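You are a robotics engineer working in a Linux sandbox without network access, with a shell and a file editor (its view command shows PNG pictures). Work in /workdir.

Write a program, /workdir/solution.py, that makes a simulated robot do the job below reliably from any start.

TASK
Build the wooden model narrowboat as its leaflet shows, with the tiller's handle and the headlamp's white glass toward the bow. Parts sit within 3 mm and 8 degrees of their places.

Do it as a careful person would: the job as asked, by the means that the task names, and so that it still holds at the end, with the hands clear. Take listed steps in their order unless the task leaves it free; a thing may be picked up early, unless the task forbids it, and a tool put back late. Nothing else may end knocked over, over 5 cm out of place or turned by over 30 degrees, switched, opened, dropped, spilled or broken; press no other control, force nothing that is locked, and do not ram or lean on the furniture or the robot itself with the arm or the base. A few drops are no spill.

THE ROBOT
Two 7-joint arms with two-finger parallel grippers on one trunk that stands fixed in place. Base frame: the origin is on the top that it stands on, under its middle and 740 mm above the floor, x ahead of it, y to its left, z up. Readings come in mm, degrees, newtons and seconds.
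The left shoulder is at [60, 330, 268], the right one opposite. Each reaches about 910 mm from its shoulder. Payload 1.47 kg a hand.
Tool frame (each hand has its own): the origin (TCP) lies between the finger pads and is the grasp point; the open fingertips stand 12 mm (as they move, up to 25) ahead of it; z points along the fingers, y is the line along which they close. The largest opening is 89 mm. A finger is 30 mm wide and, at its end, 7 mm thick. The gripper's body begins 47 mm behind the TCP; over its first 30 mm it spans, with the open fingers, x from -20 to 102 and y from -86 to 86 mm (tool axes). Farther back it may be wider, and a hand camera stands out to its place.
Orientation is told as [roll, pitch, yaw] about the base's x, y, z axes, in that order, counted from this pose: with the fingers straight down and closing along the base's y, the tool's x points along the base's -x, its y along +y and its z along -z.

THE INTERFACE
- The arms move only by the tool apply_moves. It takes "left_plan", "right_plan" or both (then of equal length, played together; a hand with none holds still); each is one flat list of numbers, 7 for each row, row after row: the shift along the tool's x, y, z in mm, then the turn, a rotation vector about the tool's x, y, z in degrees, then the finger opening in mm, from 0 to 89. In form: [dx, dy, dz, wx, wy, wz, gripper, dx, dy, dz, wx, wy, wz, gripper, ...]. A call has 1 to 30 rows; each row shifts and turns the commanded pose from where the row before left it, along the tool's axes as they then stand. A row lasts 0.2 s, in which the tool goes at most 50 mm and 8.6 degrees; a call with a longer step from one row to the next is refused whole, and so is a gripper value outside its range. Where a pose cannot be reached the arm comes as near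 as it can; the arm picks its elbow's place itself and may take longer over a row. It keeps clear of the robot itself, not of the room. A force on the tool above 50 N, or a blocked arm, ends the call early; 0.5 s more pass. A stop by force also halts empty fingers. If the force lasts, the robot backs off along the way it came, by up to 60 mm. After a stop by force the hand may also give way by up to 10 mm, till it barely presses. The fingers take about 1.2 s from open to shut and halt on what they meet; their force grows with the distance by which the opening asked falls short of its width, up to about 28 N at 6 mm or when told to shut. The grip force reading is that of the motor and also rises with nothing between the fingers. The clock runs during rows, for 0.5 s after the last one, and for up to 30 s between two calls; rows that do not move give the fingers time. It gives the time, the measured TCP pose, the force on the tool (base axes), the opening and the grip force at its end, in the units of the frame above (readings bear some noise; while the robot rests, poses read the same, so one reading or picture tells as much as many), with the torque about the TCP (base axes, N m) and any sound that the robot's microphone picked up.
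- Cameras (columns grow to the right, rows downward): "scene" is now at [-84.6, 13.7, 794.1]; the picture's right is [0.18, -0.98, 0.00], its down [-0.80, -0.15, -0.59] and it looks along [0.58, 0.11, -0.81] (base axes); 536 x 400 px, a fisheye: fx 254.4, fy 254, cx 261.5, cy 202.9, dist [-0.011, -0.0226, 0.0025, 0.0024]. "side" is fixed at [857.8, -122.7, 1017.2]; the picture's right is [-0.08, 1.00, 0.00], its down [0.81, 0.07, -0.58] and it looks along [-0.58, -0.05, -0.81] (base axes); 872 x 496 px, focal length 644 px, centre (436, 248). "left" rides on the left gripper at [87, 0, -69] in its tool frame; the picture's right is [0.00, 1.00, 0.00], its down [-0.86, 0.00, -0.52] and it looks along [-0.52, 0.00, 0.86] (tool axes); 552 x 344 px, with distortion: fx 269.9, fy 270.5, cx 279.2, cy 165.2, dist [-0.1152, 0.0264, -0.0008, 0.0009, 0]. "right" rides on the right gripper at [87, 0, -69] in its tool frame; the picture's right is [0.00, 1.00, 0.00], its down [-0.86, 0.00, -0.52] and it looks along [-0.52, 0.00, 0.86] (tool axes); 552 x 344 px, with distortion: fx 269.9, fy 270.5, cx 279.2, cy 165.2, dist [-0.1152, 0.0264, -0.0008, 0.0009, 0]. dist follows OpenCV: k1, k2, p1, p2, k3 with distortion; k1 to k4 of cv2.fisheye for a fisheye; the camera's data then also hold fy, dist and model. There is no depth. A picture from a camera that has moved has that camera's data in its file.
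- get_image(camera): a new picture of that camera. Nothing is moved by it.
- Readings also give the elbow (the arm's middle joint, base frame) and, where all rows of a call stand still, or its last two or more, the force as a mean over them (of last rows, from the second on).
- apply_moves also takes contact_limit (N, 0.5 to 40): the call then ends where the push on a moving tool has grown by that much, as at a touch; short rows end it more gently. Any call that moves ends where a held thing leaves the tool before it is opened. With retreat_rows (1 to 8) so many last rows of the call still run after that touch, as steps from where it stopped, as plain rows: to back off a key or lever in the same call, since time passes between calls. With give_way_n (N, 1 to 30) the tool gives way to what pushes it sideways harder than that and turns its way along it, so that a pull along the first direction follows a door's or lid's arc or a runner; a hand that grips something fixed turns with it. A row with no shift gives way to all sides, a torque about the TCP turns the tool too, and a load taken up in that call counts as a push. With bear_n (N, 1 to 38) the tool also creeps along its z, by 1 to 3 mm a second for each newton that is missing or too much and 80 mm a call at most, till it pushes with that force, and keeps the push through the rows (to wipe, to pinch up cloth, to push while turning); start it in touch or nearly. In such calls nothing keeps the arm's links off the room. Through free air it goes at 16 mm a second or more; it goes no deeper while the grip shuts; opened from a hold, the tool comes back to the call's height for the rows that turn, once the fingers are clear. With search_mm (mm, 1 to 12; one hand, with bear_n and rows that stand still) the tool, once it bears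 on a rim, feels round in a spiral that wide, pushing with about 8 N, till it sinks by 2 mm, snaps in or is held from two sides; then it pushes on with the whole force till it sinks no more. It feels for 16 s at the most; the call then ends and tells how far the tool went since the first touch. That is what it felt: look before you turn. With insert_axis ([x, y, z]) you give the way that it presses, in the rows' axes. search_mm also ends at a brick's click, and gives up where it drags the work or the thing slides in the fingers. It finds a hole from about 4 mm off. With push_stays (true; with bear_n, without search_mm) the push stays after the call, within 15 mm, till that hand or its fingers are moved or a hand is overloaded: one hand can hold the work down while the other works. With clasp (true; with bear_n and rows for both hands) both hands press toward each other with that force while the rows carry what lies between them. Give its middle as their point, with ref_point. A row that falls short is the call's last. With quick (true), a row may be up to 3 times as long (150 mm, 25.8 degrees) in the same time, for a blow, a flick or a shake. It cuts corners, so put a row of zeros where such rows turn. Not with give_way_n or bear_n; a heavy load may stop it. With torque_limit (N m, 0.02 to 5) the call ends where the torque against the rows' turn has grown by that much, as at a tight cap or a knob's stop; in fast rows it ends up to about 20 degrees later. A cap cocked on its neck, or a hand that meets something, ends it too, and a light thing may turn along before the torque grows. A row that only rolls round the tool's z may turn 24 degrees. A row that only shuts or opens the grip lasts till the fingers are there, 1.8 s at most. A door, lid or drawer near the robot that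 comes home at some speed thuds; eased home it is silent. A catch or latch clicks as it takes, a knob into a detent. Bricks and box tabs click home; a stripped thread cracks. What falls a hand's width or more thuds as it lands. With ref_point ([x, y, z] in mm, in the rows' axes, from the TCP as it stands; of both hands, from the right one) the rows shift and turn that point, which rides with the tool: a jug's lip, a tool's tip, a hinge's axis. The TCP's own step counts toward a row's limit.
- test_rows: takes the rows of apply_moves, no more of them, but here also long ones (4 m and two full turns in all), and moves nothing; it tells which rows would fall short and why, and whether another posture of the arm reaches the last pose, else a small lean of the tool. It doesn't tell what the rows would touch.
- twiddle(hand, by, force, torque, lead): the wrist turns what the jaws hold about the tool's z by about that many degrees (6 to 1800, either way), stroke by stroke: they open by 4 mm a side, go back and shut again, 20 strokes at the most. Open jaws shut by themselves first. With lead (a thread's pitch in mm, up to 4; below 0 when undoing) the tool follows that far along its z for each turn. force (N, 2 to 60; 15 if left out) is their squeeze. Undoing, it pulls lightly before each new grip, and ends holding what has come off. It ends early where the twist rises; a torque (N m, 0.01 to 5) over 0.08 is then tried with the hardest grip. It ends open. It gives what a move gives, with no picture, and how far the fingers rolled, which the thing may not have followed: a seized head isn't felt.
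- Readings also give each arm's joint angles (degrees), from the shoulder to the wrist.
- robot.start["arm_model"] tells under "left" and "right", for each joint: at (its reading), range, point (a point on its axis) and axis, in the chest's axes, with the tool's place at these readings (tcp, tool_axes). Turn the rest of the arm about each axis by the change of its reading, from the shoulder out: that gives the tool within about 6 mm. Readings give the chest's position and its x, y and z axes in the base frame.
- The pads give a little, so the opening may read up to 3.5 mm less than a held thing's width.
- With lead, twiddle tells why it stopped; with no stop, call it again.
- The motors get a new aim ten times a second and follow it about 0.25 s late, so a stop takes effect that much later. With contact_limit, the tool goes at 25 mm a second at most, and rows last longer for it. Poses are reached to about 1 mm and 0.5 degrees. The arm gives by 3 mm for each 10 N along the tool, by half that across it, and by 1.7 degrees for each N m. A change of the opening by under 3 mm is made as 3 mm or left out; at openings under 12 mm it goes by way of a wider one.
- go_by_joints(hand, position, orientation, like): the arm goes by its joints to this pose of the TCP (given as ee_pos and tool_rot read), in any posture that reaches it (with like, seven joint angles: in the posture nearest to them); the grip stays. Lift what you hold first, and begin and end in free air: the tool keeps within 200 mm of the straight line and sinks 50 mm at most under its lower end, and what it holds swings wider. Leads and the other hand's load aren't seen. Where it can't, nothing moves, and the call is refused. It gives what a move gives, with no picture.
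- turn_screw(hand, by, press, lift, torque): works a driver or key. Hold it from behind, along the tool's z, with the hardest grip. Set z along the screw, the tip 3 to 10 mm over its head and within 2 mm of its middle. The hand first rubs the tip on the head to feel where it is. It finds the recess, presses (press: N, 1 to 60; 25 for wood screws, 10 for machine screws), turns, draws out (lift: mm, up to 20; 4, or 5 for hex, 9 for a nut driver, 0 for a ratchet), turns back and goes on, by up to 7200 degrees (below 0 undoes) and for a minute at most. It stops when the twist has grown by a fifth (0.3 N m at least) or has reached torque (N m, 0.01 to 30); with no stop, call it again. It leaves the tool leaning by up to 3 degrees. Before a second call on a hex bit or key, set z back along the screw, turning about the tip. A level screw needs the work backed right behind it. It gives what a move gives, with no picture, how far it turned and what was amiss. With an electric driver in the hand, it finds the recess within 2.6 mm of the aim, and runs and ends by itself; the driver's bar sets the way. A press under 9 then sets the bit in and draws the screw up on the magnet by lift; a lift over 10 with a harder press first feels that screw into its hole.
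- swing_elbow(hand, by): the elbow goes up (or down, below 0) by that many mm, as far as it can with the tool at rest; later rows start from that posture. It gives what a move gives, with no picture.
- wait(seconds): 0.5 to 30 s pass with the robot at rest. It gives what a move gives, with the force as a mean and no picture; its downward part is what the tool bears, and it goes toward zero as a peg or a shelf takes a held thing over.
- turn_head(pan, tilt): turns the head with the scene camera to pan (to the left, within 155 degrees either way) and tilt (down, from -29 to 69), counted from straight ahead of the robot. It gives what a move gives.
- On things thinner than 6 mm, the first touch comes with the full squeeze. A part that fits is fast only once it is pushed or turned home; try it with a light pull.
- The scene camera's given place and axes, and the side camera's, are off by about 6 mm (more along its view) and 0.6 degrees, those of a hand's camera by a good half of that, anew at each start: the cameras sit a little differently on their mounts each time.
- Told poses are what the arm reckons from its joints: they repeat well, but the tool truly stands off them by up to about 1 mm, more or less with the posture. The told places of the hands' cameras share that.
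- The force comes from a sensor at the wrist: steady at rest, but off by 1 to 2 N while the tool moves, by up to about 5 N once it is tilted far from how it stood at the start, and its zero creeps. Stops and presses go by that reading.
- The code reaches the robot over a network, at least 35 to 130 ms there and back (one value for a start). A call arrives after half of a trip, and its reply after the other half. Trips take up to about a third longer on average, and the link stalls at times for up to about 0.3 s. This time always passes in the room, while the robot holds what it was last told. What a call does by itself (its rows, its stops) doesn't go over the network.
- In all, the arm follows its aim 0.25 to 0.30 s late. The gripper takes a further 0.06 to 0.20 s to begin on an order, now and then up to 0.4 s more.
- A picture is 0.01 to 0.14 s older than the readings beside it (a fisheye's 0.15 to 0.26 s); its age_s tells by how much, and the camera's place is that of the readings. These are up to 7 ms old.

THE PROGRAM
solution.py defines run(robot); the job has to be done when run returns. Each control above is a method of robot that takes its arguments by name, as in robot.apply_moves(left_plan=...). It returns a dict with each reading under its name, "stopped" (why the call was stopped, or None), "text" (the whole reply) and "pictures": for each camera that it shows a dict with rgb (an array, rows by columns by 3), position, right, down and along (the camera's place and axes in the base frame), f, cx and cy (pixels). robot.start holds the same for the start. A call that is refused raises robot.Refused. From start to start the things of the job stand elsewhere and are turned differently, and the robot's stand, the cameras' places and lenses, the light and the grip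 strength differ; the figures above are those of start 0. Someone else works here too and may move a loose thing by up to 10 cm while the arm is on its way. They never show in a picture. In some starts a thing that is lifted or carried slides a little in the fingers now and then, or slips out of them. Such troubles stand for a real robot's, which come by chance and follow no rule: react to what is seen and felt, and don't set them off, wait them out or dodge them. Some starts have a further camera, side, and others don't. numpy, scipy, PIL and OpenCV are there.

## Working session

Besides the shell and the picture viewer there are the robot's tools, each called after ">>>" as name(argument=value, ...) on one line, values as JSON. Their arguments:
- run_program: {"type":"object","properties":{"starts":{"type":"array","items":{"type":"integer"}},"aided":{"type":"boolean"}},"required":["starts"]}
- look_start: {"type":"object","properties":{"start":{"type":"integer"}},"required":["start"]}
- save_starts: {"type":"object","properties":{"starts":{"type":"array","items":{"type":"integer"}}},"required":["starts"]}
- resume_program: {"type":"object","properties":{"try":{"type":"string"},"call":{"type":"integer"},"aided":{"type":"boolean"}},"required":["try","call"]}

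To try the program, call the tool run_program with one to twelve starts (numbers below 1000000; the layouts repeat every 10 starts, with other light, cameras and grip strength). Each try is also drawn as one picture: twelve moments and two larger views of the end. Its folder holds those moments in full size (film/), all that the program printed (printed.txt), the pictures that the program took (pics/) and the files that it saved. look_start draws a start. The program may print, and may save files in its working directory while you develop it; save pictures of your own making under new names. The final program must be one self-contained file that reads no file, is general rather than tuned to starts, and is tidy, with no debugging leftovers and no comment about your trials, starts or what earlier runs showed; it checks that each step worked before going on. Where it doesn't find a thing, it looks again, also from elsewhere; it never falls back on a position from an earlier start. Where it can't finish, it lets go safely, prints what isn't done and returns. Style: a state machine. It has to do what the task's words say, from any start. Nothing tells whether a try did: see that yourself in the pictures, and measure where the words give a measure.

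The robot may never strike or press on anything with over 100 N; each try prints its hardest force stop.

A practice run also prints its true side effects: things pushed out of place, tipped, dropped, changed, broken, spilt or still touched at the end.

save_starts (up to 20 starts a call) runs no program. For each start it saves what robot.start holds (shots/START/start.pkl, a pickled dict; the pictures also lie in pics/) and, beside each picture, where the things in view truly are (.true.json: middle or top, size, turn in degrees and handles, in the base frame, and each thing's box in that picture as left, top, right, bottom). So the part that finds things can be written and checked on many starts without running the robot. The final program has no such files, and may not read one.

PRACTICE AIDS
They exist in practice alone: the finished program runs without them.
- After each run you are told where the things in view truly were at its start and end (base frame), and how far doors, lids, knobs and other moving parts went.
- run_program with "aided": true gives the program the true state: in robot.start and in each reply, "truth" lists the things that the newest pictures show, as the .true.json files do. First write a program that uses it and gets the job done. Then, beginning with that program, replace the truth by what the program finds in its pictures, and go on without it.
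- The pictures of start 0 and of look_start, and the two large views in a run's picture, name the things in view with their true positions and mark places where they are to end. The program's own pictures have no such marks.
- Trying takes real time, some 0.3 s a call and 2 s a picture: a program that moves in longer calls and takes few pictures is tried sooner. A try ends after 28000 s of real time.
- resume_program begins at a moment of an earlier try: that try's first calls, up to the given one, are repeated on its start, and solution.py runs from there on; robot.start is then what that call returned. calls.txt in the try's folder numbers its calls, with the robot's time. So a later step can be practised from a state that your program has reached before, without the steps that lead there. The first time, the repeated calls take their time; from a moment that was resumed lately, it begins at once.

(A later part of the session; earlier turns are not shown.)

```bash
cd /workdir && cat src/h_job.py
```

```text
# ---------------------------------------------------------------- the job

ATTEMPTS = 10  # times that a part is gone for
INSERTIONS = 3  # tries for each time that it is taken
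SEARCHES = 5  # of the whole table, for a part that is needed and missing
EARLY_SURVEYS = 4  # by one arm or the other, before work begins with a later part still missing
MISHAPS = 50  # setbacks in all
REVIEWS = 3
SAG_ROOM = 22.0  # left under a large part, which can slide a long way in the fingers


class State(enum.Enum):
    (START, SURVEY, TAKE_STOCK, CHOOSE, SEARCH, RELOCATE, PLAN, APPROACH, DRAG, GRASP, CARRY, ALIGN, INSERT, SET_DOWN,
     RELEASE, CHECK, RECOVER, REVIEW, FINISH, DONE) = range(20)


def same_spin(kind, pose, like):
    """The pose, with a round part's turn about its own axis taken from another pose."""
    if kind.folds != ROUND:
        return pose
    return frame(pose[:3, 3], (swing(like[:3, 2], pose[:3, 2]) @ like)[:3, :3])


def squared(held, pinch):
    """A part's pose in the tool frame once the pads have shut on it."""
    middle, axis = np.add(pinch.least, pinch.most) / 2, held[:3, :3] @ pinch.axis
    return nudge(held, np.r_[-Y * carry(held, middle), rotvec_of(swing(axis, Y * np.sign(axis[1])))], middle)


def fit_dangling(shape, view, held):
    """The merit and the pose, in the tool frame, of a large part that has all but slipped out of the fingers."""
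    down, belief = -view.tool[2, :3] * [1, 0, 1], stiffness((8, 1, 8), (0.5, 10, 0.5), view.tool[:3, :3])
    guesses = (nudge(held, np.r_[down * length, Y * tilt], shape.centre)
               for length in range(9, 46, 9) for tilt in range(-30, 31, 15))
    poses = (refine(shape, view.tool @ guess, [view], belief, (), (16, 11, 7, 4, 2.5, 1.5)).pose for guess in guesses)
    return max(((merit_of(shape, pose, [view], ()), inverse(view.tool) @ pose) for pose in poses),
               key=lambda pair: pair[0])


def fit_held(kind, view, held, pulls):
    """A held part's pose in the tool frame, and whether it has slid from `held`.

    One picture tells only how far it has moved across the line of sight. The rest follows from the `pulls`:
    the directions, in the tool frame, in which its weight has drawn it.
    """
    shape, centre = kind.shape, carry(held, kind.shape.centre)
    across = unit(np.cross(Y, centre - CAMERA_PLACE))
    belief = (stiffness((1.5, 1, 1.5), (0.5, 0.8, 0.5), view.tool[:3, :3])
              + depth_belief(view, carry(view.tool, centre), 0.08))

    def fitted(slide):
        pose = refine(shape, view.tool @ frame(slide) @ held, [view], belief, (), (3, 2, 1.5, 1.5)).pose
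        return merit_of(shape, pose, [view], ()) - 0.01 * np.linalg.norm(slide), inverse(view.tool) @ pose

    pulls = [pull * [1, 0, 1] for pull in pulls if abs(pull @ across) > 0.25]
    slides = [0 * Z] + [pull * length for pull in pulls for length in (3, 6, 9, 12)]
    merit, pose = max(map(fitted, slides), key=lambda pair: pair[0])
    if merit < 0.45 and not kind.small:
        better, dangling = fit_dangling(shape, view, held)
        LOG("dangling", merit, better, carry(dangling, shape.centre) - centre, rotvec_of(dangling @ inverse(held)))
        SHOW("dangling", view, [(shape, view.tool @ dangling)])
        if better > max(merit + 0.15, 0.45):
            return dangling, True
    seen = (carry(pose, shape.centre) - centre) @ across
    pull = max(pulls, key=lambda pull: pull @ across * seen, default=0 * Z)
    slid = abs(seen) > 1.1 and pull @ across * seen > 0
    pose = fitted(pull * seen / (pull @ across) if slid else 0 * Z)[1]
    LOG("held", merit, carry(pose, shape.centre) - centre, rotvec_of(pose @ inverse(held)), "slid" * int(slid))
    SHOW("held", view, [(shape, view.tool @ pose)])
    return same_spin(kind, pose, held), slid


class Job:
    """The state machine. Each state is a method that returns the next state."""

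    def __init__(self, robot):
        self.robot, self.bench = robot, Bench(robot)
        self.step = self.thing = self.course = None
        self.taken = self.held = None  # the held part's pose in the tool frame: since it last slid, and as last seen
        self.leads = []  # places at which to look for what is lost
        self.boat_in_doubt = False
        self.views, self.barred = [], []
        self.attempts = collections.Counter()
        self.surveys = self.searches = self.insertions = self.returns = self.mishaps = self.reviews = 0

    @property
    def kind(self):
        return STEPS[self.step][0]

    @property
    def arm(self):
        return self.bench.active

    def run(self, state=State.START):
        while state is not State.DONE:
            state = self.advance(state)

    def advance(self, state):
        try:
            return getattr(self, state.name.lower())()
        except (Trouble, self.robot.Refused) as trouble:
            print(f"Setback in {state.name}: {trouble}")
            LOG("TROUBLE", trouble)
            self.mishaps += 1
            if self.mishaps > MISHAPS:
                return State.FINISH
            return State.SURVEY if state in (State.START, State.SURVEY) else State.RECOVER

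    def move(self, goal, pace=25.0, **options):
        stopped = self.arm.slide(goal, pace, **options)
        if stopped:
            raise Trouble(f"a move of the {self.arm.hand} hand ended early: {stopped}")

    def lift(self, height):
        """Raises the hand to a height; where the robot's own body is in the way, it first backs off."""
        arm = self.arm
        if height > arm.aim[2, 3] + 1:
            stopped = arm.slide(raised(arm.aim, height - arm.aim[2, 3]), CARRYING_PACE)
            if stopped == FELL_SHORT:
                self.move(arm.aim @ frame(-25 * Z), 5, contact_limit=8)
                self.move(raised(arm.aim, max(0, height - arm.aim[2, 3])), CARRYING_PACE)
            elif stopped:
                raise Trouble(f"the {arm.hand} hand was stopped as it rose: {stopped}")

    # -- finding

    def start(self):
        for arm in self.bench.arms:
            x, y, z = arm.pose[:3, 3]
            arm.slide(frame((min(x, 360), y, max(z, 330)), arm.pose[:3, :3]))
        return State.SURVEY

    def survey(self):
        """The arms look the table over in turn, till each has measured its camera against the hull."""
        bench, arm = self.bench, self.bench.arms[self.surveys % 2]
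        if len(bench.calibrated) == 2:
            return State.TAKE_STOCK
        if self.surveys >= 8:
            return State.FINISH
        self.surveys += 1
        self.views = self.views[-8:] + bench.survey(arm, (self.surveys - 1) // 2)
        bench.find_fixtures([HULL], self.views)
        if HULL in bench.fixtures and arm not in bench.calibrated:
            bench.calibrate(arm)
            LOG("calibrated", arm.hand, bench.cameras[arm].offset, bench.hull.pose)
        return State.SURVEY

    def take_stock(self):
        self.bench.take_stock(self.views)
        LOG("stock", len(self.bench.things()), [thing for thing in self.bench.loose if self.step and thing.kind is self.kind], "missing", self.bench.missing())
        return State.CHOOSE

    def open_steps(self):
        """The steps that are left and whose seat is there."""
        seated = self.bench.seated
        return [step for step, (_, _, level) in enumerate(STEPS)
                if step not in seated and self.attempts[step] < ATTEMPTS
                and all(earlier in seated for earlier in range(step) if STEPS[earlier][2] < level)]

    def choose(self):
        if not self.open_steps():
            return State.REVIEW
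        if self.boat_in_doubt:
            self.views = []
            return State.RELOCATE
        self.step = self.open_steps()[0]
        things = [thing for thing in self.bench.loose if thing.kind is self.kind]
        if self.bench.missing():
            if self.leads or (self.surveys < EARLY_SURVEYS if things else self.searches < SEARCHES):
                return State.SEARCH
        if not things:
            self.attempts[self.step], self.searches = ATTEMPTS, 0
            return State.CHOOSE
        self.searches = 0
        self.thing = self.thing if self.thing in things else things[0]
        if self.accept():
            return State.CHOOSE
        self.attempts[self.step] += 1
        return State.PLAN

    def overview(self):
        """Views of the whole table, by both arms."""
        self.surveys += 2
        return [view for arm in (self.arm, self.arm.mate) for view in self.bench.survey(arm, self.surveys // 2 - 1)]

    def search(self):
        """Looks for a part that is lost: first where it was last known, then all over."""
        bench = self.bench
        if self.leads:
            spot = self.leads.pop() * [1, 1, 0]
            self.views = list(bench.circle(spot, 300, 2))
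            bench.confirm(self.views, spot)
        else:
            self.views = self.overview()
            self.searches += 1
            if self.searches == 3:
                bench.loose = []
        if not self.views:
            return State.CHOOSE
        return State.TAKE_STOCK if bench.track_boat(self.views, DECK) else State.RELOCATE

    def relocate(self):
        """Looks for the boat once it has shifted: round its old place and all over, by turns."""
        bench = self.bench
        for attempt in range(SEARCHES):
            views = self.overview() if attempt % 2 else list(bench.circle(bench.hull.centre, 320, 3, 5 * attempt))
            if views and bench.find_boat(views):
                self.boat_in_doubt, self.views = False, self.views + views
                return State.TAKE_STOCK
        return State.FINISH

    def drop_record(self):
        self.bench.loose = [thing for thing in self.bench.loose if thing is not self.thing]

    def forget(self):
        """Takes the part as lost, near where it was last known."""
        self.drop_record()
        self.leads = [self.thing.centre]

    def note(self, pose):
        """Takes the part as lying loose in that pose."""
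        self.drop_record()
        self.thing = Thing(self.kind, pose)
        self.bench.loose.append(self.thing)

    def accept(self):
        """Takes the step as done if its part is in its seat."""
        if not self.bench.in_seat(self.step, self.thing.pose):
            return False
        self.drop_record()
        self.bench.seated.add(self.step)
        self.bench.place_boat(self.bench.hull.pose)
        self.thing, self.barred = None, []
        return True

    # -- taking

    def plan(self):
        self.course = Planner(self.bench, self.thing, self.bench.seat(self.step), self.barred).plan()
        if self.course is None:
            self.barred = []
            raise Trouble(f"there is no way to take the {self.kind.name}")
        LOG("plan", self.thing, self.course.arm.hand, self.course.cost, "seat" if self.course.inserted else "detour", self.course.hold.pinch.width if self.course.hold.pinch else "DRAG", angle_between(self.course.tool(self.course.take)[:3, 2], -Z), angle_between(self.course.tool(self.course.leave)[:3, 2], -Z))
        return State.APPROACH

    def approach(self):
        take, arm = self.course.take, self.course.arm
        self.bench.use(arm)
        arm.set_grip(take.opening)
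        if arm.travel(frame(take.way * STAND_OFF) @ self.course.tool(take), take.posture, self.bench.obstacles()):
            return State.GRASP if self.course.hold.pinch else State.DRAG
        self.barred.append((arm, self.course.tool(take)))
        return State.CHOOSE

    def drag(self):
        """Shifts the part with shut fingers, which come down on it or behind it."""
        arm, course, tool = self.arm, self.course, self.course.tool(self.course.take)
        self.barred.append((arm, tool))
        self.move(raised(tool, 12), 5, contact_limit=6)
        if arm.slide(raised(tool, -course.hold.feel), 1.5, contact_limit=3):
            arm.slide(raised(arm.aim, -1.5))
        start = arm.pose
        arm.slide(course.leave.pose @ inverse(course.take.pose) @ arm.aim, 3, contact_limit=8 + course.hold.feel / 2)
        self.note(frame((arm.pose - start)[:3, 3] * [1, 1, 0]) @ self.thing.pose)
        self.move(raised(arm.pose, STAND_OFF), 8)
        self.forget()
        return State.CHOOSE

    def sight(self, pose):
        """Takes a picture and returns the loose part's pose near the given one, or None if it is not there."""
        kind, screens, first = self.kind, solids_of(self.bench.things(self.thing)), not self.views
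        self.views.append(self.bench.snap(self.arm))
        belief = stiffness((4, 4, 0.6), (1.5, 1.5, 6) if kind.small else (0.4, 0.4, 3))
        reaches, fits = (12, 7, 4.5, 3, 2, 1.5, 1.5)[kind.small if first else 3:], []
        for spin, handicap in [(np.eye(4), 0)] + [(spin, 0.08) for spin in kind.lookalikes if first and not kind.small]:
            fit = refine(kind.shape, self.course.take.pose @ spin, self.views, belief, screens, reaches,
                         start=pose @ spin)
            fits.append((merit_of(kind.shape, fit.pose, self.views[-1:], screens) - handicap, fit.pose))
        merit, fitted = max(fits, key=lambda pair: pair[0])
        LOG("sight", *[pair[0] for pair in fits], carry(fitted, kind.shape.centre), difference(kind, fitted, pose))
        SHOW("sight", self.views[-1], [(kind.shape, fitted)], screens)
        return same_spin(kind, fitted, pose) if merit > (0.33 if first else 0.15) else None

    def grasp(self):
        arm, take, hold, kind = self.arm, self.course.take, self.course.hold, self.kind
        self.views = []
        pose = self.sight(take.pose)
        if pose is None:
            self.barred.append((arm, self.course.tool(take)))
            self.forget()
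            return State.CHOOSE
        apart, askew = difference(kind, pose, take.pose)
        if apart > 6 or askew > 12:
            self.note(pose)
            return State.CHOOSE
        tool = frame(carry(pose, hold.tool[:3, 3]), (rested(kind, pose) @ hold.tool)[:3, :3])
        self.barred.append((arm, self.course.tool(take)))  # till it has worked
        self.move(frame(take.way * 35) @ tool, 5, contact_limit=8)
        if arm.slide(tool, 5, contact_limit=5):
            LOG("touched", gap_between(arm.pose, tool))
            if gap_between(arm.pose, tool)[0] > 3.5:
                raise Trouble(f"the fingers met something at the {kind.name}")
            arm.slide(frame(take.way) @ arm.pose)
        last = self.sight(pose)
        if last is None or difference(kind, last, pose)[0] > 3.5:
            raise Trouble(f"the {kind.name} is not seen between the fingers")
        arm.set_grip(0)
        LOG("shut", arm.opening, hold.pinch.width, arm.reading("contact_force"))
        if not (arm.opening > 4 if hold.pinch.rough else -3.5 < arm.opening - hold.pinch.width < 2.5):
            raise Trouble(f"the fingers did not shut squarely on the {kind.name}")
        self.barred.pop()
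        held = inverse(self.views[-1].tool) @ last
        self.taken = self.held = held if hold.pinch.rough else squared(held, hold.pinch)
        self.drop_record()
        self.insertions = self.returns = 0
        arm.load = carry(self.held, kind.shape.edge[::4])
        self.lift(arm.aim[2, 3] + LIFT)
        return State.CARRY

    # -- placing

    @property
    def destination(self):
        """Where the held part goes; after a setback, that is where it came from."""
        return self.course.take if self.returns else self.course.leave

    def over(self, stop):
        """The tool's pose with the held part, however it hangs, well above one end of the plan."""
        tool = self.course.tool(stop)
        sag = carry(stop.pose, self.kind.shape.corners)[:, 2].min() - carry(tool, self.arm.load)[:, 2].min()
        return raised(tool, LIFT + max(sag, 0) + (0 if self.kind.small else SAG_ROOM))

    def carry(self):
        if not self.arm.travel(self.over(self.destination), self.destination.posture, self.bench.obstacles()):
            self.barred.append((self.arm, self.course.tool(self.destination)))
            raise Trouble(f"there is no way to carry the {self.kind.name}")
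        return State.ALIGN if self.course.inserted and not self.returns else State.SET_DOWN

    def watch(self):
        """Takes a picture and fits how the part sits in the fingers."""
        view = self.bench.snap(self.arm)
        if self.arm.opening < 4:
            raise Trouble(f"the {self.kind.name} is no longer in the fingers")
        pulls = -self.course.tool(self.course.take)[2, :3], -view.tool[2, :3]
        self.held, slid = fit_held(self.kind, view, self.taken, pulls if angle_between(*pulls) > 20 else pulls[1:])
        self.taken = self.held if slid else self.taken
        self.arm.load = carry(self.held, self.kind.shape.edge[::4])
        view.fingers += moved(self.kind.shape.solids, view.tool @ self.held)
        self.views.append(view)

    def track_boat(self):
        if not self.bench.track_boat(self.views, STEPS[self.step][2]):
            self.boat_in_doubt = True
            raise Trouble("the boat is not where it was")

    def seat(self):
        """The held part's seat, turned as the part is."""
        part = self.arm.pose @ self.held
        seat = min(self.bench.seat(self.step) @ QUARTERS, key=lambda seat: gap_between(seat, part)[1])
        return same_spin(self.kind, seat, part)

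    def home(self, height=0.0):
        """The tool's pose with the held part so high over its seat; till it is low, it shuns its neighbour."""
        shun = self.bench.hull.pose[:3, 0] * AWAY_FROM_NEIGHBOUR.get(self.kind, 0) * (3.0 if height >= HOVER else 0.2)
        return frame(shun + Z * height) @ self.seat() @ inverse(self.held)

    def offset(self):
        """Where the held part is from its seat, in the seat's axes."""
        return (inverse(self.bench.seat(self.step)) @ self.arm.pose @ self.held)[:3, 3]

    def align(self):
        self.views = []
        self.watch()
        above = raised(self.arm.aim, max(0, LIFT + 5 - self.offset()[2]))
        for side in () if self.kind.small else (-1, 1):  # a large part hides its seat from the camera
            asides = (above @ frame(Y * side * distance) for distance in (65, 45))
            aside = next((pose for pose in asides if self.arm.can_slide(pose, self.bench.obstacles())), None)
            if aside is not None:
                self.move(aside, CARRYING_PACE)
                self.watch()
        self.track_boat()
        self.move(self.home(LIFT), CARRYING_PACE)
        self.move(self.home(HOVER), 5, contact_limit=8)
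        self.watch()
        self.track_boat()
        return State.INSERT

    def looks_home(self):
        """Whether the held part, which sinks no further, is seen in line with its seat: it may have slid unseen."""
        self.views, centre = [], self.kind.shape.centre
        self.watch()
        self.track_boat()
        part = self.arm.pose @ self.held
        sight = unit(carry(part, centre) - self.views[0].pose[:3, 3])
        sunk = frame(-sight * self.offset()[2] / min(sight[2], -0.3)) @ part
        apart, askew = gap_between(sunk, self.seat(), centre)
        LOG("looks home", self.offset(), apart, askew)
        if apart > 1.8 or askew > 5:
            return False
        self.held = inverse(self.arm.pose) @ sunk
        return True

    def insert(self):
        arm = self.arm
        self.insertions += 1
        self.move(self.home(11), 2)
        arm.settle(self.home(11))
        free = arm.force
        LOG("after settle", self.offset(), gap_between(self.home(), arm.pose)[1])
        arm.slide(self.home(-4), 1.5, contact_limit=9)
        LOG("descended", self.offset(), arm.force - free)
        for searched in (False, True):
            if 0.5 < self.offset()[2] < 7.3:
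                arm.slide(raised(arm.aim, -self.offset()[2] - 6), 1.5, contact_limit=14)
                LOG("pushed", self.offset(), arm.force - free)
            if self.offset()[2] > 3 and not searched:
                down = (arm.pose[:3, :3].T @ -Z).tolist()
                arm.play([[0, 0, 0, 0, 0, 0, arm.grip]] * 3, bear_n=10, search_mm=2.5 + self.insertions,
                         insert_axis=down)
                LOG("searched", self.offset(), arm.force - free)
                arm.relax(free)
            else:
                break
        arm.relax(free)
        if self.offset()[2] < 2.2 or (self.offset()[2] < 5.5 and self.looks_home()):
            return State.RELEASE
        self.move(raised(arm.pose, HOVER), 4)
        self.move(self.home(LIFT), 8)
        if self.insertions >= INSERTIONS:
            self.boat_in_doubt = True
            raise Trouble(f"the {self.kind.name} does not go in")
        return State.ALIGN

    def set_down(self):
        self.views = []
        self.watch()
        centre, target, part = self.kind.shape.centre, self.destination.pose, self.arm.pose @ self.held
        part = nudge(part, np.r_[0, 0, 0, rotvec_of(swing(part[:3, :3] @ target[2, :3], Z))], centre)
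        tool = frame(carry(target, centre) - carry(part, centre)) @ part @ inverse(self.held)
        if not self.arm.slide(raised(tool, HOVER), 5, contact_limit=6):
            self.arm.slide(raised(tool, -5), 2, contact_limit=3.5)
        return State.RELEASE

    def let_go(self):
        self.arm.set_grip(self.arm.opening + 2 * SLACK)
        self.note(self.arm.pose @ self.held)
        self.held, self.arm.load = None, ()

    def release(self):
        self.let_go()
        self.move(frame(self.destination.way * STAND_OFF) @ self.arm.aim, 8)
        return State.CHECK

    def check(self):
        """Looks at the part that was let go; at one that should be in its seat and seems not to be, from all round."""
        bench, due = self.bench, self.bench.in_seat(self.step, self.thing.pose, 3)
        steady = due or (not self.returns and np.linalg.norm(off_rest(self.kind, self.thing.pose)) < 9)
        pose = bench.examine(self.thing, [bench.snap(self.arm)] if steady else [], STEPS[self.step][2] if due else None)
        if due and (pose is None or not bench.in_seat(self.step, pose)):
            pose = bench.examine(self.thing, list(bench.circle(self.thing.centre, 200, 3)), STEPS[self.step][2])
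        if pose is None:
            self.forget()
        else:
            self.note(pose)
            LOG("check", carry(inverse(bench.seat(self.step)), pose[:3, 3]), difference(self.kind, pose, bench.seat(self.step)))
        return State.CHOOSE

    # -- setbacks and the end

    def recover(self):
        """Gets the hand free and empty after a setback: a held part goes back to where it was taken."""
        arm = self.arm
        if self.held is not None:
            arm.rest(1.5)
            if arm.opening > 4 and self.returns < 2:
                self.returns += 1
                self.lift(self.clear_height())
                return State.CARRY
        self.free_hand()
        if self.thing:
            self.forget()
        return State.CHOOSE

    def clear_height(self):
        """How high the tool is when lifted over the nearer end of the plan."""
        tools = map(self.over, (self.course.take, self.course.leave))
        return min(tools, key=lambda tool: gap_between(tool, self.arm.pose)[0])[2, 3]

    def free_hand(self):
        """Lowers what the hand holds onto whatever is under it, opens, and draws back from anything near."""
        arm = self.arm
        if self.held is not None:
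            if arm.opening > 4:
                arm.slide(raised(arm.pose, -carry(arm.pose, arm.load)[:, 2].min() - 3), 5, contact_limit=4)
            self.let_go()
        elif arm.grip == 0:
            arm.set_grip(max(self.course.take.opening, arm.opening + 2 * SLACK))
        if (arm.margins(arm.joints, self.bench.obstacles(), arm.outline)[0, 1:] < (15, 50)).any():
            arm.slide(frame(unit(Z - 2 * arm.pose[:3, 2]) * STAND_OFF) @ arm.pose, 10)

    def review(self):
        """A last look along the boat: a fitting that is no longer in its seat is sought and put back."""
        bench = self.bench
        self.reviews += 1
        if self.reviews > REVIEWS or not bench.seated:
            return State.FINISH
        for step, thing in bench.astray():
            print(f"The {thing.kind.name} is not in its seat.")
            bench.seated.remove(step)
            self.leads = [thing.centre]
        bench.place_boat(bench.hull.pose)
        return State.CHOOSE if self.open_steps() else State.FINISH

    def finish(self):
        for tidy in self.free_hand, lambda: self.bench.park(self.arm):
            with contextlib.suppress(Trouble, self.robot.Refused):
                tidy()
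        undone = [kind.name for step, (kind, _, _) in enumerate(STEPS) if step not in self.bench.seated]
        print("Not done: " + ", ".join(undone) if undone else "The narrowboat is built.")
        return State.DONE


def run(robot):
    Job(robot).run()
```

```bash
cd /workdir && cat src/g_grasp.py
```

```text
# ---------------------------------------------------------------- planning how to move a part

PAD_SETBACK = 1.4  # the pads end this far behind the fingertips
STAND_OFF, LIFT, HOVER = 55.0, 45.0, 14.0
REGRASP = 15.0  # the cost of taking a part once more
SLACK = 4.0  # room between each finger and a part that is let go


@dataclasses.dataclass(eq=False)
class Hold:
    """A way to hold a part."""
    flaw: float
    pinch: Pinch  # None for shifting it with shut fingers
    tool: np.ndarray  # the tool's pose in the part's frame
    feel: float = 0.0  # how far shut fingers feel downward for it from there


@dataclasses.dataclass(eq=False)
class Stop:
    """One end of a plan: where the part is, and how the arm works there."""
    cost: float
    pose: np.ndarray
    opening: float
    way: np.ndarray  # the direction in which the open fingers get clear of the part
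    posture: np.ndarray = None


@dataclasses.dataclass(eq=False)
class Plan:
    """How one arm takes a part and where it sets it down."""
    cost: float
    arm: Arm
    hold: Hold
    take: Stop
    leave: Stop
    inserted: bool  # whether the part goes into its seat, and not only to a handier place

    def tool(self, stop):
        return stop.pose @ self.hold.tool


def finger_places(pinch, axes, floors):
    """Yields how poorly and where the tool, turned to `axes` in the part's frame, can grip a pinch.

    After the best place come others, to either side of it and less deep, for where room is short.
    `floors` lists the planes, as upward direction and level, that the fingertips have to stay above.
    """
    least, most = np.array(pinch.least, float), np.array(pinch.most, float)
    middle, sides = (least + most) / 2, most - least > 1
    patch = np.stack(np.meshgrid(*map(np.linspace, least, most, np.where(sides, 27 // sides.sum() ** 2 + 2, 1))), -1)
    patch = (patch.reshape(-1, 3) - middle) @ axes
    tips = np.mgrid[-16:16.1:1, 0:1, -14:22:0.5].reshape(3, -1).T
    behind = tips[:, None, 2] - PAD_SETBACK - patch[:, 2]
    inside = np.minimum(PAD_HALF_WIDTH - abs(tips[:, None, 0] - patch[:, 0]), np.minimum(behind, PAD_LENGTH - behind))
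    covered = np.clip(inside / 3, 0, 1).mean(1)
    span = covered ** (1 / sides.sum()) * np.linalg.norm(most - least)
    half = np.array([PAD_HALF_WIDTH, pinch.width / 2 + 7, 0])
    heights = np.array([(middle + tips @ axes.T) @ up - abs(up @ axes) @ half - level for up, level in floors])
    flaws = 160 / (span + 1e-6) + 10 * (1 - covered) + 0.4 * (np.clip(4.5 - heights, 0, None) ** 2).sum(0)
    flaws[(heights.min(0) < 1) | (span < 3)] = np.inf
    flaws += 0.1 * abs(tips[:, 0]) + 0.05 * tips[:, 2]
    aside, _, deeper = (tips - tips[flaws.argmin()]).T
    for penalty, allowed in ((0, True), (14, aside >= 5), (14, aside <= -5), (14, deeper <= -10)):
        costs = np.where(allowed, flaws + penalty, np.inf)
        if costs.min() < flaws.min() + 30:
            yield costs.min(), frame(middle + axes @ (tips[costs.argmin()] - Z * tip_reach(pinch.width)), axes)


def floor_under(kind, pose):
    """The plane that a part rests on, in its own frame: upward direction and level."""
    sunk = pose[2, 2] > 0.99 and pose[2, 3] > BOARD_HEIGHT - 3
    return pose[2, :3], 0.0 if sunk else (kind.shape.corners @ pose[2, :3]).min()


def holds(pinches, floors):
    """Yields the ways to hold a part that goes from one floor to another."""
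    (up, _), (later_up, _) = floors
    for pinch in pinches:
        if abs(pinch.axis @ up) < 0.75 and abs(pinch.axis @ later_up) < 0.45:
            for side, lean in itertools.product((1, -1), range(-75, 76, 15)):
                ahead = carry(turn(pinch.axis * lean), unit(pinch.axis * (up @ pinch.axis) - up))
                if ahead @ later_up < 0.03:
                    axes = np.c_[np.cross(side * pinch.axis, ahead), side * pinch.axis, ahead]
                    for flaw, tool in finger_places(pinch, axes, floors + pinch.ledges):
                        yield Hold(5 * pinch.flaw + flaw, pinch, tool)


def rough_pinches(kind, pose):
    """Pinches from all round, square to its faces or not: good enough to bring a part into the open."""
    shape, up = kind.shape, pose[2, :3]
    half = abs(up) * np.ptp(shape.corners @ up) / 2
    for heading in range(0, 180, 15):
        axis, across = (carry(turn(Z * heading), [X, Y]) @ pose[:3, :3])
        points = shape.skin - shape.centre
        reach = points[abs(points @ across) < PAD_HALF_WIDTH + 2] @ axis
        middle = shape.centre + axis * (reach.min() + reach.max()) / 2
        if np.ptp(reach) < WIDEST - 10:
            yield Pinch(axis, np.ptp(reach), middle - half, middle + half, 8, rough=True)


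def unhandiness(tool, aiming=False):
    """A cost for how far a tool leans, and for how flat its camera looks at what it holds or is `aiming` at."""
    elevation = 90 - angle_between(tool[:3, :3] @ CAMERA_PLACE, Z)
    if elevation < 4 and aiming:
        return np.inf
    return (angle_between(tool[:3, 2], -Z) / 17) ** 2 + 0.6 * max(0, 37 - elevation)


def crowding(tools, opening, solids, wanted=6.0):
    """A cost for how little room the hand has in some poses, floors aside; infinite where it would touch."""
    blades, body = hand_points(round(opening))
    hand, spare, tight = np.vstack([blades, body]), np.repeat([0, 3], [len(blades), len(body)]), []
    for tool in tools:
        points = carry(tool, hand)
        gaps = points[:, 2] - spare
        if gaps.min() < 0.5 or (gaps := clearance(solids, points, 9) - spare).min() < 0.5:
            return np.inf
        tight.append(points[gaps < wanted])
    tight = np.vstack(tight)
    return 1.5 * max(0, wanted - clearance(solids, tight + 3.5 * Z, 9).min()) ** 1.5 if len(tight) else 0.0


def along(tool, way, distances):
    return [frame(way * distance) @ tool for distance in distances]


def cheapest(choices):
    return min(filter(None, choices), key=lambda choice: choice.cost, default=None)


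class Site:
    """Poses of a part, all with the same side up, any of which will do as one end of a plan."""

    def __init__(self, shape, poses, judge):
        self.poses, self.stops = poses, {}
        solids = functools.cache(lambda k: moved(shape.solids, poses[k]))
        self.judge = functools.cache(lambda k, hold: judge(poses[k], solids(k), hold))


class Planner:
    """Finds the handiest way to bring a loose part to its seat, or else to where that is possible."""

    def __init__(self, bench, thing, seat, barred):
        self.bench, self.kind, self.barred = bench, thing.kind, barred
        self.pose = rested(thing.kind, thing.pose)
        self.solids, self.coarse = bench.surroundings(thing), bench.obstacles(thing)
        self.seat = self.target([seat @ spin for spin in self.kind.turns])
        # A square peg also goes in askew, and its part can then be taken again from above.
        self.askew = [self.target([seat @ spin]) for spin in QUARTERS[1:] if self.kind in (TILLER, LAMP)]
        self.podiums = [self.target(poses) for poses in self.podium_poses()]
        self.sockets = self.seat, *self.askew
        self.reseating = functools.cache(lambda site: self.best(self.source(site.poses[0]), self.seat, patience=1))
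        self.known_holds = {}

    def podium_poses(self):
        """Yields where to put a bow board that lies flat, so that it can then be taken in a way that seats it.

        Laid on the narrow bow, it lets the fingers reach down beside it. Else it is stood on its peg.
        """
        hull, built = self.bench.hull.pose, [part.kind for part in self.bench.built]
        if self.kind is BOW_BOARD and LAMP not in built:
            yield from ([hull @ frame((162, 0, DECK + 4)) @ turn(Y * 90) @ spin] for spin in self.kind.turns)
        if self.kind is BOW_BOARD and ROOF in built:
            for x, level in (145, DECK), (48, ROOF_TOP):
                yield [hull @ flat(x, 0, heading, level + 9) for heading in range(0, 360, 15)]

    def taking(self, pose, own, hold):
        """The Stop for taking the part, whose solids are `own`, and the tool poses that it needs; or None."""
        tool, width = pose @ hold.tool, hold.pinch.width
        path = along(tool, -tool[:3, 2], (0, 18, 36, STAND_OFF))
        for spare, penalty in ((7.5, 0), (4, 6)):
            opening = min(width + 2 * spare, WIDEST)
            cost = penalty + crowding(path, opening, self.solids + own, min(spare, 6))
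            if cost < np.inf and (cost := cost + crowding(along(tool, Z, (0, 15, 30)), width, self.solids, 4)) < np.inf:
                return Stop(cost, pose, opening, -tool[:3, 2]), [path[-1], tool, raised(tool, LIFT)]
        return None

    def leaving(self, pose, own, hold):
        """The same for setting the part down."""
        tool, opening = pose @ hold.tool, hold.pinch.width + 2 * SLACK
        cost = crowding(along(tool, Z, (0, 12, 25)), hold.pinch.width, self.solids)
        for way in (unit(Z - tool[:3, 2]), -tool[:3, 2], Z) if cost < np.inf else ():
            path = along(tool, way, (0, 10, 22, 36, STAND_OFF))
            stop = Stop(cost + crowding(path, opening, self.solids + own, 3.5), pose, opening, way)
            if stop.cost < np.inf:
                return stop, [raised(tool, LIFT), tool, path[-1]]
        return None

    def alike(self, pose):
        """The pose, and the others that an upright round part cannot be told from."""
        upright = self.kind.folds == ROUND and abs(pose[2, 2]) > 0.9999
        return [pose @ spin for spin in self.kind.turns] if upright else [pose]

    def source(self, pose, rough=False):
        return Site(self.kind.shape, [pose] if rough else self.alike(pose), self.taking)

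    def target(self, poses):
        return Site(self.kind.shape, poses, self.leaving)

    def stops(self, arm, site, hold, most, postures):
        """Yields stops at up to so many poses of a site, the likeliest first, in up to so many postures each."""
        tools, tries = np.array(site.poses) @ hold.tool, most + 8
        for k in np.argsort(arm.strains(tools)) if len(tools) > 2 else range(len(tools)):
            barred = any(who is arm and max(gap_between(tools[k], other)) < 8 for who, other in self.barred)
            if most and tries and not barred and site.judge(k, hold):
                stop, path = site.judge(k, hold)
                found = arm.postures(path, self.coarse, stop.opening)[:postures]
                most, tries = most - bool(found), tries - 1
                for cost, posture in found:
                    yield dataclasses.replace(stop, cost=stop.cost + 0.25 * cost, posture=posture)

    def options(self, source, target, pinches):
        """The holds for going from one site to another, each with its least cost, cheapest first."""
        start, end = source.poses[0], target.poses[0]
        floors = floor_under(self.kind, start), floor_under(self.kind, end)
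        headroom = round(min(floors[0][1] + start[2, 3], 20))  # beside a narrow support, the fingers can go lower
        key = tuple(pinches), headroom, tuple(np.hstack([*floors[0], *floors[1]]).round(2))
        if key not in self.known_holds:
            self.known_holds[key] = list(holds(pinches, floors))
            if headroom > 8 and start[2, 2] < 0.99:
                self.known_holds[key] += holds(pinches, ((floors[0][0], floors[0][1] - headroom), floors[1]))
        options = [(hold.flaw + unhandiness(start @ hold.tool) + unhandiness(end @ hold.tool, target in self.sockets), hold)
                   for hold in self.known_holds[key]]
        return sorted((option for option in options if option[0] < np.inf), key=lambda option: option[0])

    def best(self, source, target, pinches=None, patience=4):
        """The best plan from one site to another, or None."""
        plans = []
        for least, hold in self.options(source, target, pinches or self.kind.pinches):
            if len(plans) >= patience or any(plan.cost < least + 10 for plan in plans):
                break
            for arm in self.bench.arms:
                key = arm, hold
                for site in source, target:
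                    if key not in site.stops and all(end.stops.get(key, True) for end in (source, target)):
                        site.stops[key] = cheapest(self.stops(arm, site, hold, 2, 1))
                take, leave = source.stops.get(key), target.stops.get(key)
                if take and leave:
                    cost = least + take.cost + leave.cost + 2 * (arm is not self.bench.active)
                    plans.append(Plan(cost, arm, hold, take, leave, target in self.sockets))
        return cheapest(plans)

    def onto_boat(self, pose, patience):
        """The best plan from a pose to the seat, or failing that to where it is upright on the boat; or None."""
        source = self.source(pose)
        plan = self.best(source, self.seat, patience=patience)
        if plan or pose[2, 2] > 0.99:
            return plan
        return cheapest(dataclasses.replace(plan, cost=plan.cost + REGRASP + self.reseating(site).cost)
                        for site in self.askew + self.podiums
                        if self.reseating(site) and (plan := self.best(source, site, patience=patience)))

    def clearings(self):
        """Open places on the table, the roomiest and handiest first."""
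        right, left = self.bench.span
        spots = np.mgrid[120:481:15, max(right + 30, -420):min(left - 15, 420):15, 8:9].reshape(3, -1).T
        room = np.minimum(clearance(self.coarse + TRUNK, spots, 150, -np.inf),
                          clearance(self.bench.background(), spots + 70 * Z, 150, -np.inf))
        columns = np.min([np.linalg.norm(spots - arm.column[0], axis=1) for arm in self.bench.arms], axis=0)
        distance = np.linalg.norm(spots - self.pose[:3, 3], axis=1)
        worth = np.minimum(room, 110) + 0.4 * np.minimum(columns, 290) - 0.03 * distance
        worth[room < min(self.kind.shape.radius + 14, 60)] = -np.inf
        for _ in range(4):
            if worth.max() > -np.inf:
                spot = spots[worth.argmax()]
                yield spot * [1, 1, 0]
                worth[np.linalg.norm(spots - spot, axis=1) < 110] = -np.inf

    def has_room(self, pose):
        points = carry(pose, self.kind.shape.edge[::3])
        right, left = self.bench.span
        return (clearance(self.coarse + TRUNK, points, 15, -np.inf).min() > 10
                and right - 30 < points[:, 1].min() and points[:, 1].max() < left + 30)

    def shifts(self):
        """Yields ways to put the part down elsewhere: its site now, the pinches, and its pose as let go and after."""
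        kind, sides = self.kind, [Thing(self.kind, rest).pose for rest in self.kind.stands]
        tilts = [min(angle_between(carry(spin, side[2, :3]), self.pose[2, :3]) for spin in kind.turns)
                 for side in sides]
        same = kind.grounded(self.pose) if min(tilts) < 1 else sides[np.argmin(tilts)]
        source = self.source(self.pose)
        yield source, kind.pinches, same, same
        yield from ((source, kind.pinches, side, side) for side, tilt in zip(sides, tilts) if tilt > min(tilts))
        for topple in kind.topples:
            before = kind.lying(topple.before)
            after = kind.grounded(swing(before[:3, :3] @ topple.after, -Z) @ before)
            yield source, topple.pinches, Thing(kind, before).pose, Thing(kind, after).pose
        yield self.source(self.pose, rough=True), tuple(rough_pinches(kind, self.pose)), same, same

    def detour(self):
        """A plan that brings the part to where it can be seated from.

        Failing that, one that leaves it more upright, or at least in the open and turned another way.
        """
        plans, spots, random = [], list(self.clearings()), self.bench.active.random
        for source, pinches, *sides in self.shifts():
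            before, after = (frame(-carry(side, self.kind.shape.centre) * [1, 1, 0]) @ side for side in sides)

            def plan_to(places, patience=4):
                return places and self.best(source, self.target([place @ before for place in places]), pinches, patience)

            for spot in spots:
                places = [flat(*spot[:2], heading) for heading in random.permutation(range(0, 360, 30))]
                places = [place for place in places if self.has_room(place @ after)]
                if not (plan := plan_to(places[:2], 1) or plan_to(places, 1)):
                    continue
                plans.append(dataclasses.replace(plan, cost=plan.cost + random.uniform(1000, 1040) - 300 * after[2, 2]))
                sequels = [sequel.cost if (sequel := self.onto_boat(place @ after, 1)) else np.inf for place in places]
                handy = ([*itertools.compress(places, np.less(sequels, min(sequels) + more))] for more in (12, 60))
                if plan := next(filter(None, map(plan_to, handy)), None):
                    plans.append(dataclasses.replace(plan, cost=plan.cost + REGRASP + min(sequels)))
                    break
            if any(plan.cost < 190 for plan in plans):
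                break
        return cheapest(plans)

    def ways_out(self, lengths):
        """The few shifts over the table that bring the part furthest into the open."""
        (right, left), shape = self.bench.span, self.kind.shape
        skin = carry(self.pose, shape.skin[::len(shape.skin) // 300 + 1])

        def openness(shift):
            gaps = clearance(self.solids, skin + np.linspace(0 * Z, shift, 9)[:, None], FAR, -np.inf)
            x, y, _ = carry(self.pose, shape.centre) + shift
            outside = max(0, 60 - x, right - y, y - left)
            return (gaps[-1].mean() - 100 * (gaps.min() < min(gaps[0].min(), 1.5) - 1) - outside
                    - 0.03 * np.linalg.norm(shift))

        headings = yaw_of(self.bench.hull.pose) + np.arange(0, 360, 15)
        shifts = [max((carry(turn(Z * heading), X * length) for length in lengths), key=openness)
                  for heading in headings]
        return sorted(shifts, key=openness)[:-4:-1]

    def presses(self):
        """Yields shifts, each with the holds in which the shut fingertips press on the part and draw it along."""
        skin, centre = carry(self.pose, self.kind.shape.skin), carry(self.pose, self.kind.shape.centre)
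        top = skin[np.argmax(skin[:, 2] - 0.35 * np.linalg.norm((skin - centre)[:, :2], axis=1))]
        leans = [0 * Y] + [axis * angle for angle in (15, -15, 30, -30, 45, -45, 60, -60) for axis in (Y, X)]
        lengths = [24 if self.kind.folds == ROUND else 40]  # a round part soon rolls out
        for shift, lean in itertools.product(self.ways_out(lengths), leans):
            yield shift, [self.shut_on(top, turn(Z * heading) @ tool_pose((0, 0, 0), lean), 8)
                          for heading in range(0, 360, 30)]

    def pushes(self):
        """The same for pushing it from behind."""
        skin, centre = carry(self.pose, self.kind.shape.skin), carry(self.pose, self.kind.shape.centre)
        for shift, lean in itertools.product(self.ways_out((40,) if self.kind.small else (50, 90, 130)), (0, 20, 40)):
            way, side = unit(shift), unit(np.cross(Z, shift))
            rear = ((skin - centre)[abs((skin - centre) @ side) < PAD_HALF_WIDTH] @ way).min()
            tip = centre + way * (rear - 20) - Z * min(12, centre[2] - skin[:, 2].min() - 2.5)
            upright = frame((0, 0, 0), np.c_[way, side, Z]) @ turn(Y * -lean)
            yield shift + 8 * way, [self.shut_on(tip, upright @ spin @ tool_pose((0, 0, 0), 0 * Z), 0)
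                                    for spin in QUARTERS]

    def shut_on(self, point, facing, feel):
        """The hold with shut fingers that are turned as `facing` is and have their lowest spot at a point."""
        lowest = np.sign(-facing[2, :3].round(3)) * (PAD_HALF_WIDTH, 7, tip_reach(0))
        return Hold(0, None, inverse(self.pose) @ frame(point) @ facing @ frame(-lowest), feel)

    def drag(self):
        """A plan to shift a part that cannot be gripped toward the open, with shut fingers; or None."""
        manners = [self.presses(), self.pushes()]
        for shift, choices in itertools.chain(*manners[::1 if self.kind.small and len(self.barred) % 3 < 2 else -1]):
            def judge(pose, own, hold):
                path = along(pose @ hold.tool, shift, (0, 0.25, 0.5, 0.75, 1))
                path = [raised(path[0], STAND_OFF), *path, raised(path[-1], STAND_OFF)]
                cost = crowding(path, 0, self.solids, 4) + (0 if hold.feel else crowding(path[:2], 0, own, 2))
                return (Stop(cost, pose, 0, Z), path) if cost < np.inf else None

            site, goal = Site(self.kind.shape, [self.pose], judge), frame(shift) @ self.pose
            plans = [Plan(stop.cost, arm, hold, stop, dataclasses.replace(stop, pose=goal), False)
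                     for arm in self.bench.arms for hold in choices for stop in self.stops(arm, site, hold, 1, 1)]
            if plans:
                return cheapest(plans)
        return None

    def shorten(self, plan):
        """Chooses the plan's ends so that the part is carried a short way. Returns whether there is a way."""
        arm, hold = plan.arm, plan.hold
        sites = (self.source(plan.take.pose, hold.pinch.rough),
                 self.target([plan.leave.pose @ spin for spin in self.kind.turns[:ROUND if plan.inserted else 1]]))
        ends = [[stop, *self.stops(arm, site, hold, 10, 3)] for stop, site in zip((plan.take, plan.leave), sites)]

        def effort(pair):
            return pair[0].cost + pair[1].cost + 0.1 * Router.SWEEP @ abs(pair[0].posture - pair[1].posture)

        plan.take, plan.leave = min(itertools.product(*ends), key=effort)
        lifted = arm.chain.solve(raised(plan.tool(plan.take), LIFT), plan.take.posture, rounds=8)[0][0]
        hand = hand_outline(hold.pinch.width, carry(inverse(hold.tool), self.kind.shape.edge[::4]))
        return Router(arm, lifted, plan.leave.posture, self.coarse, hand).route(200) is not None

    def plan(self):
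        with self.bench.planning():
            for _ in range(4):
                plan = self.onto_boat(self.pose, 4)
                if not plan or plan.cost > 130:
                    plan = cheapest([plan, self.detour()])
                if not plan:
                    return self.drag()
                if self.shorten(plan):
                    return plan
                self.barred.append((plan.arm, plan.tool(plan.leave)))
                for site in *self.sockets, *self.podiums:
                    site.stops.clear()
        return None
```

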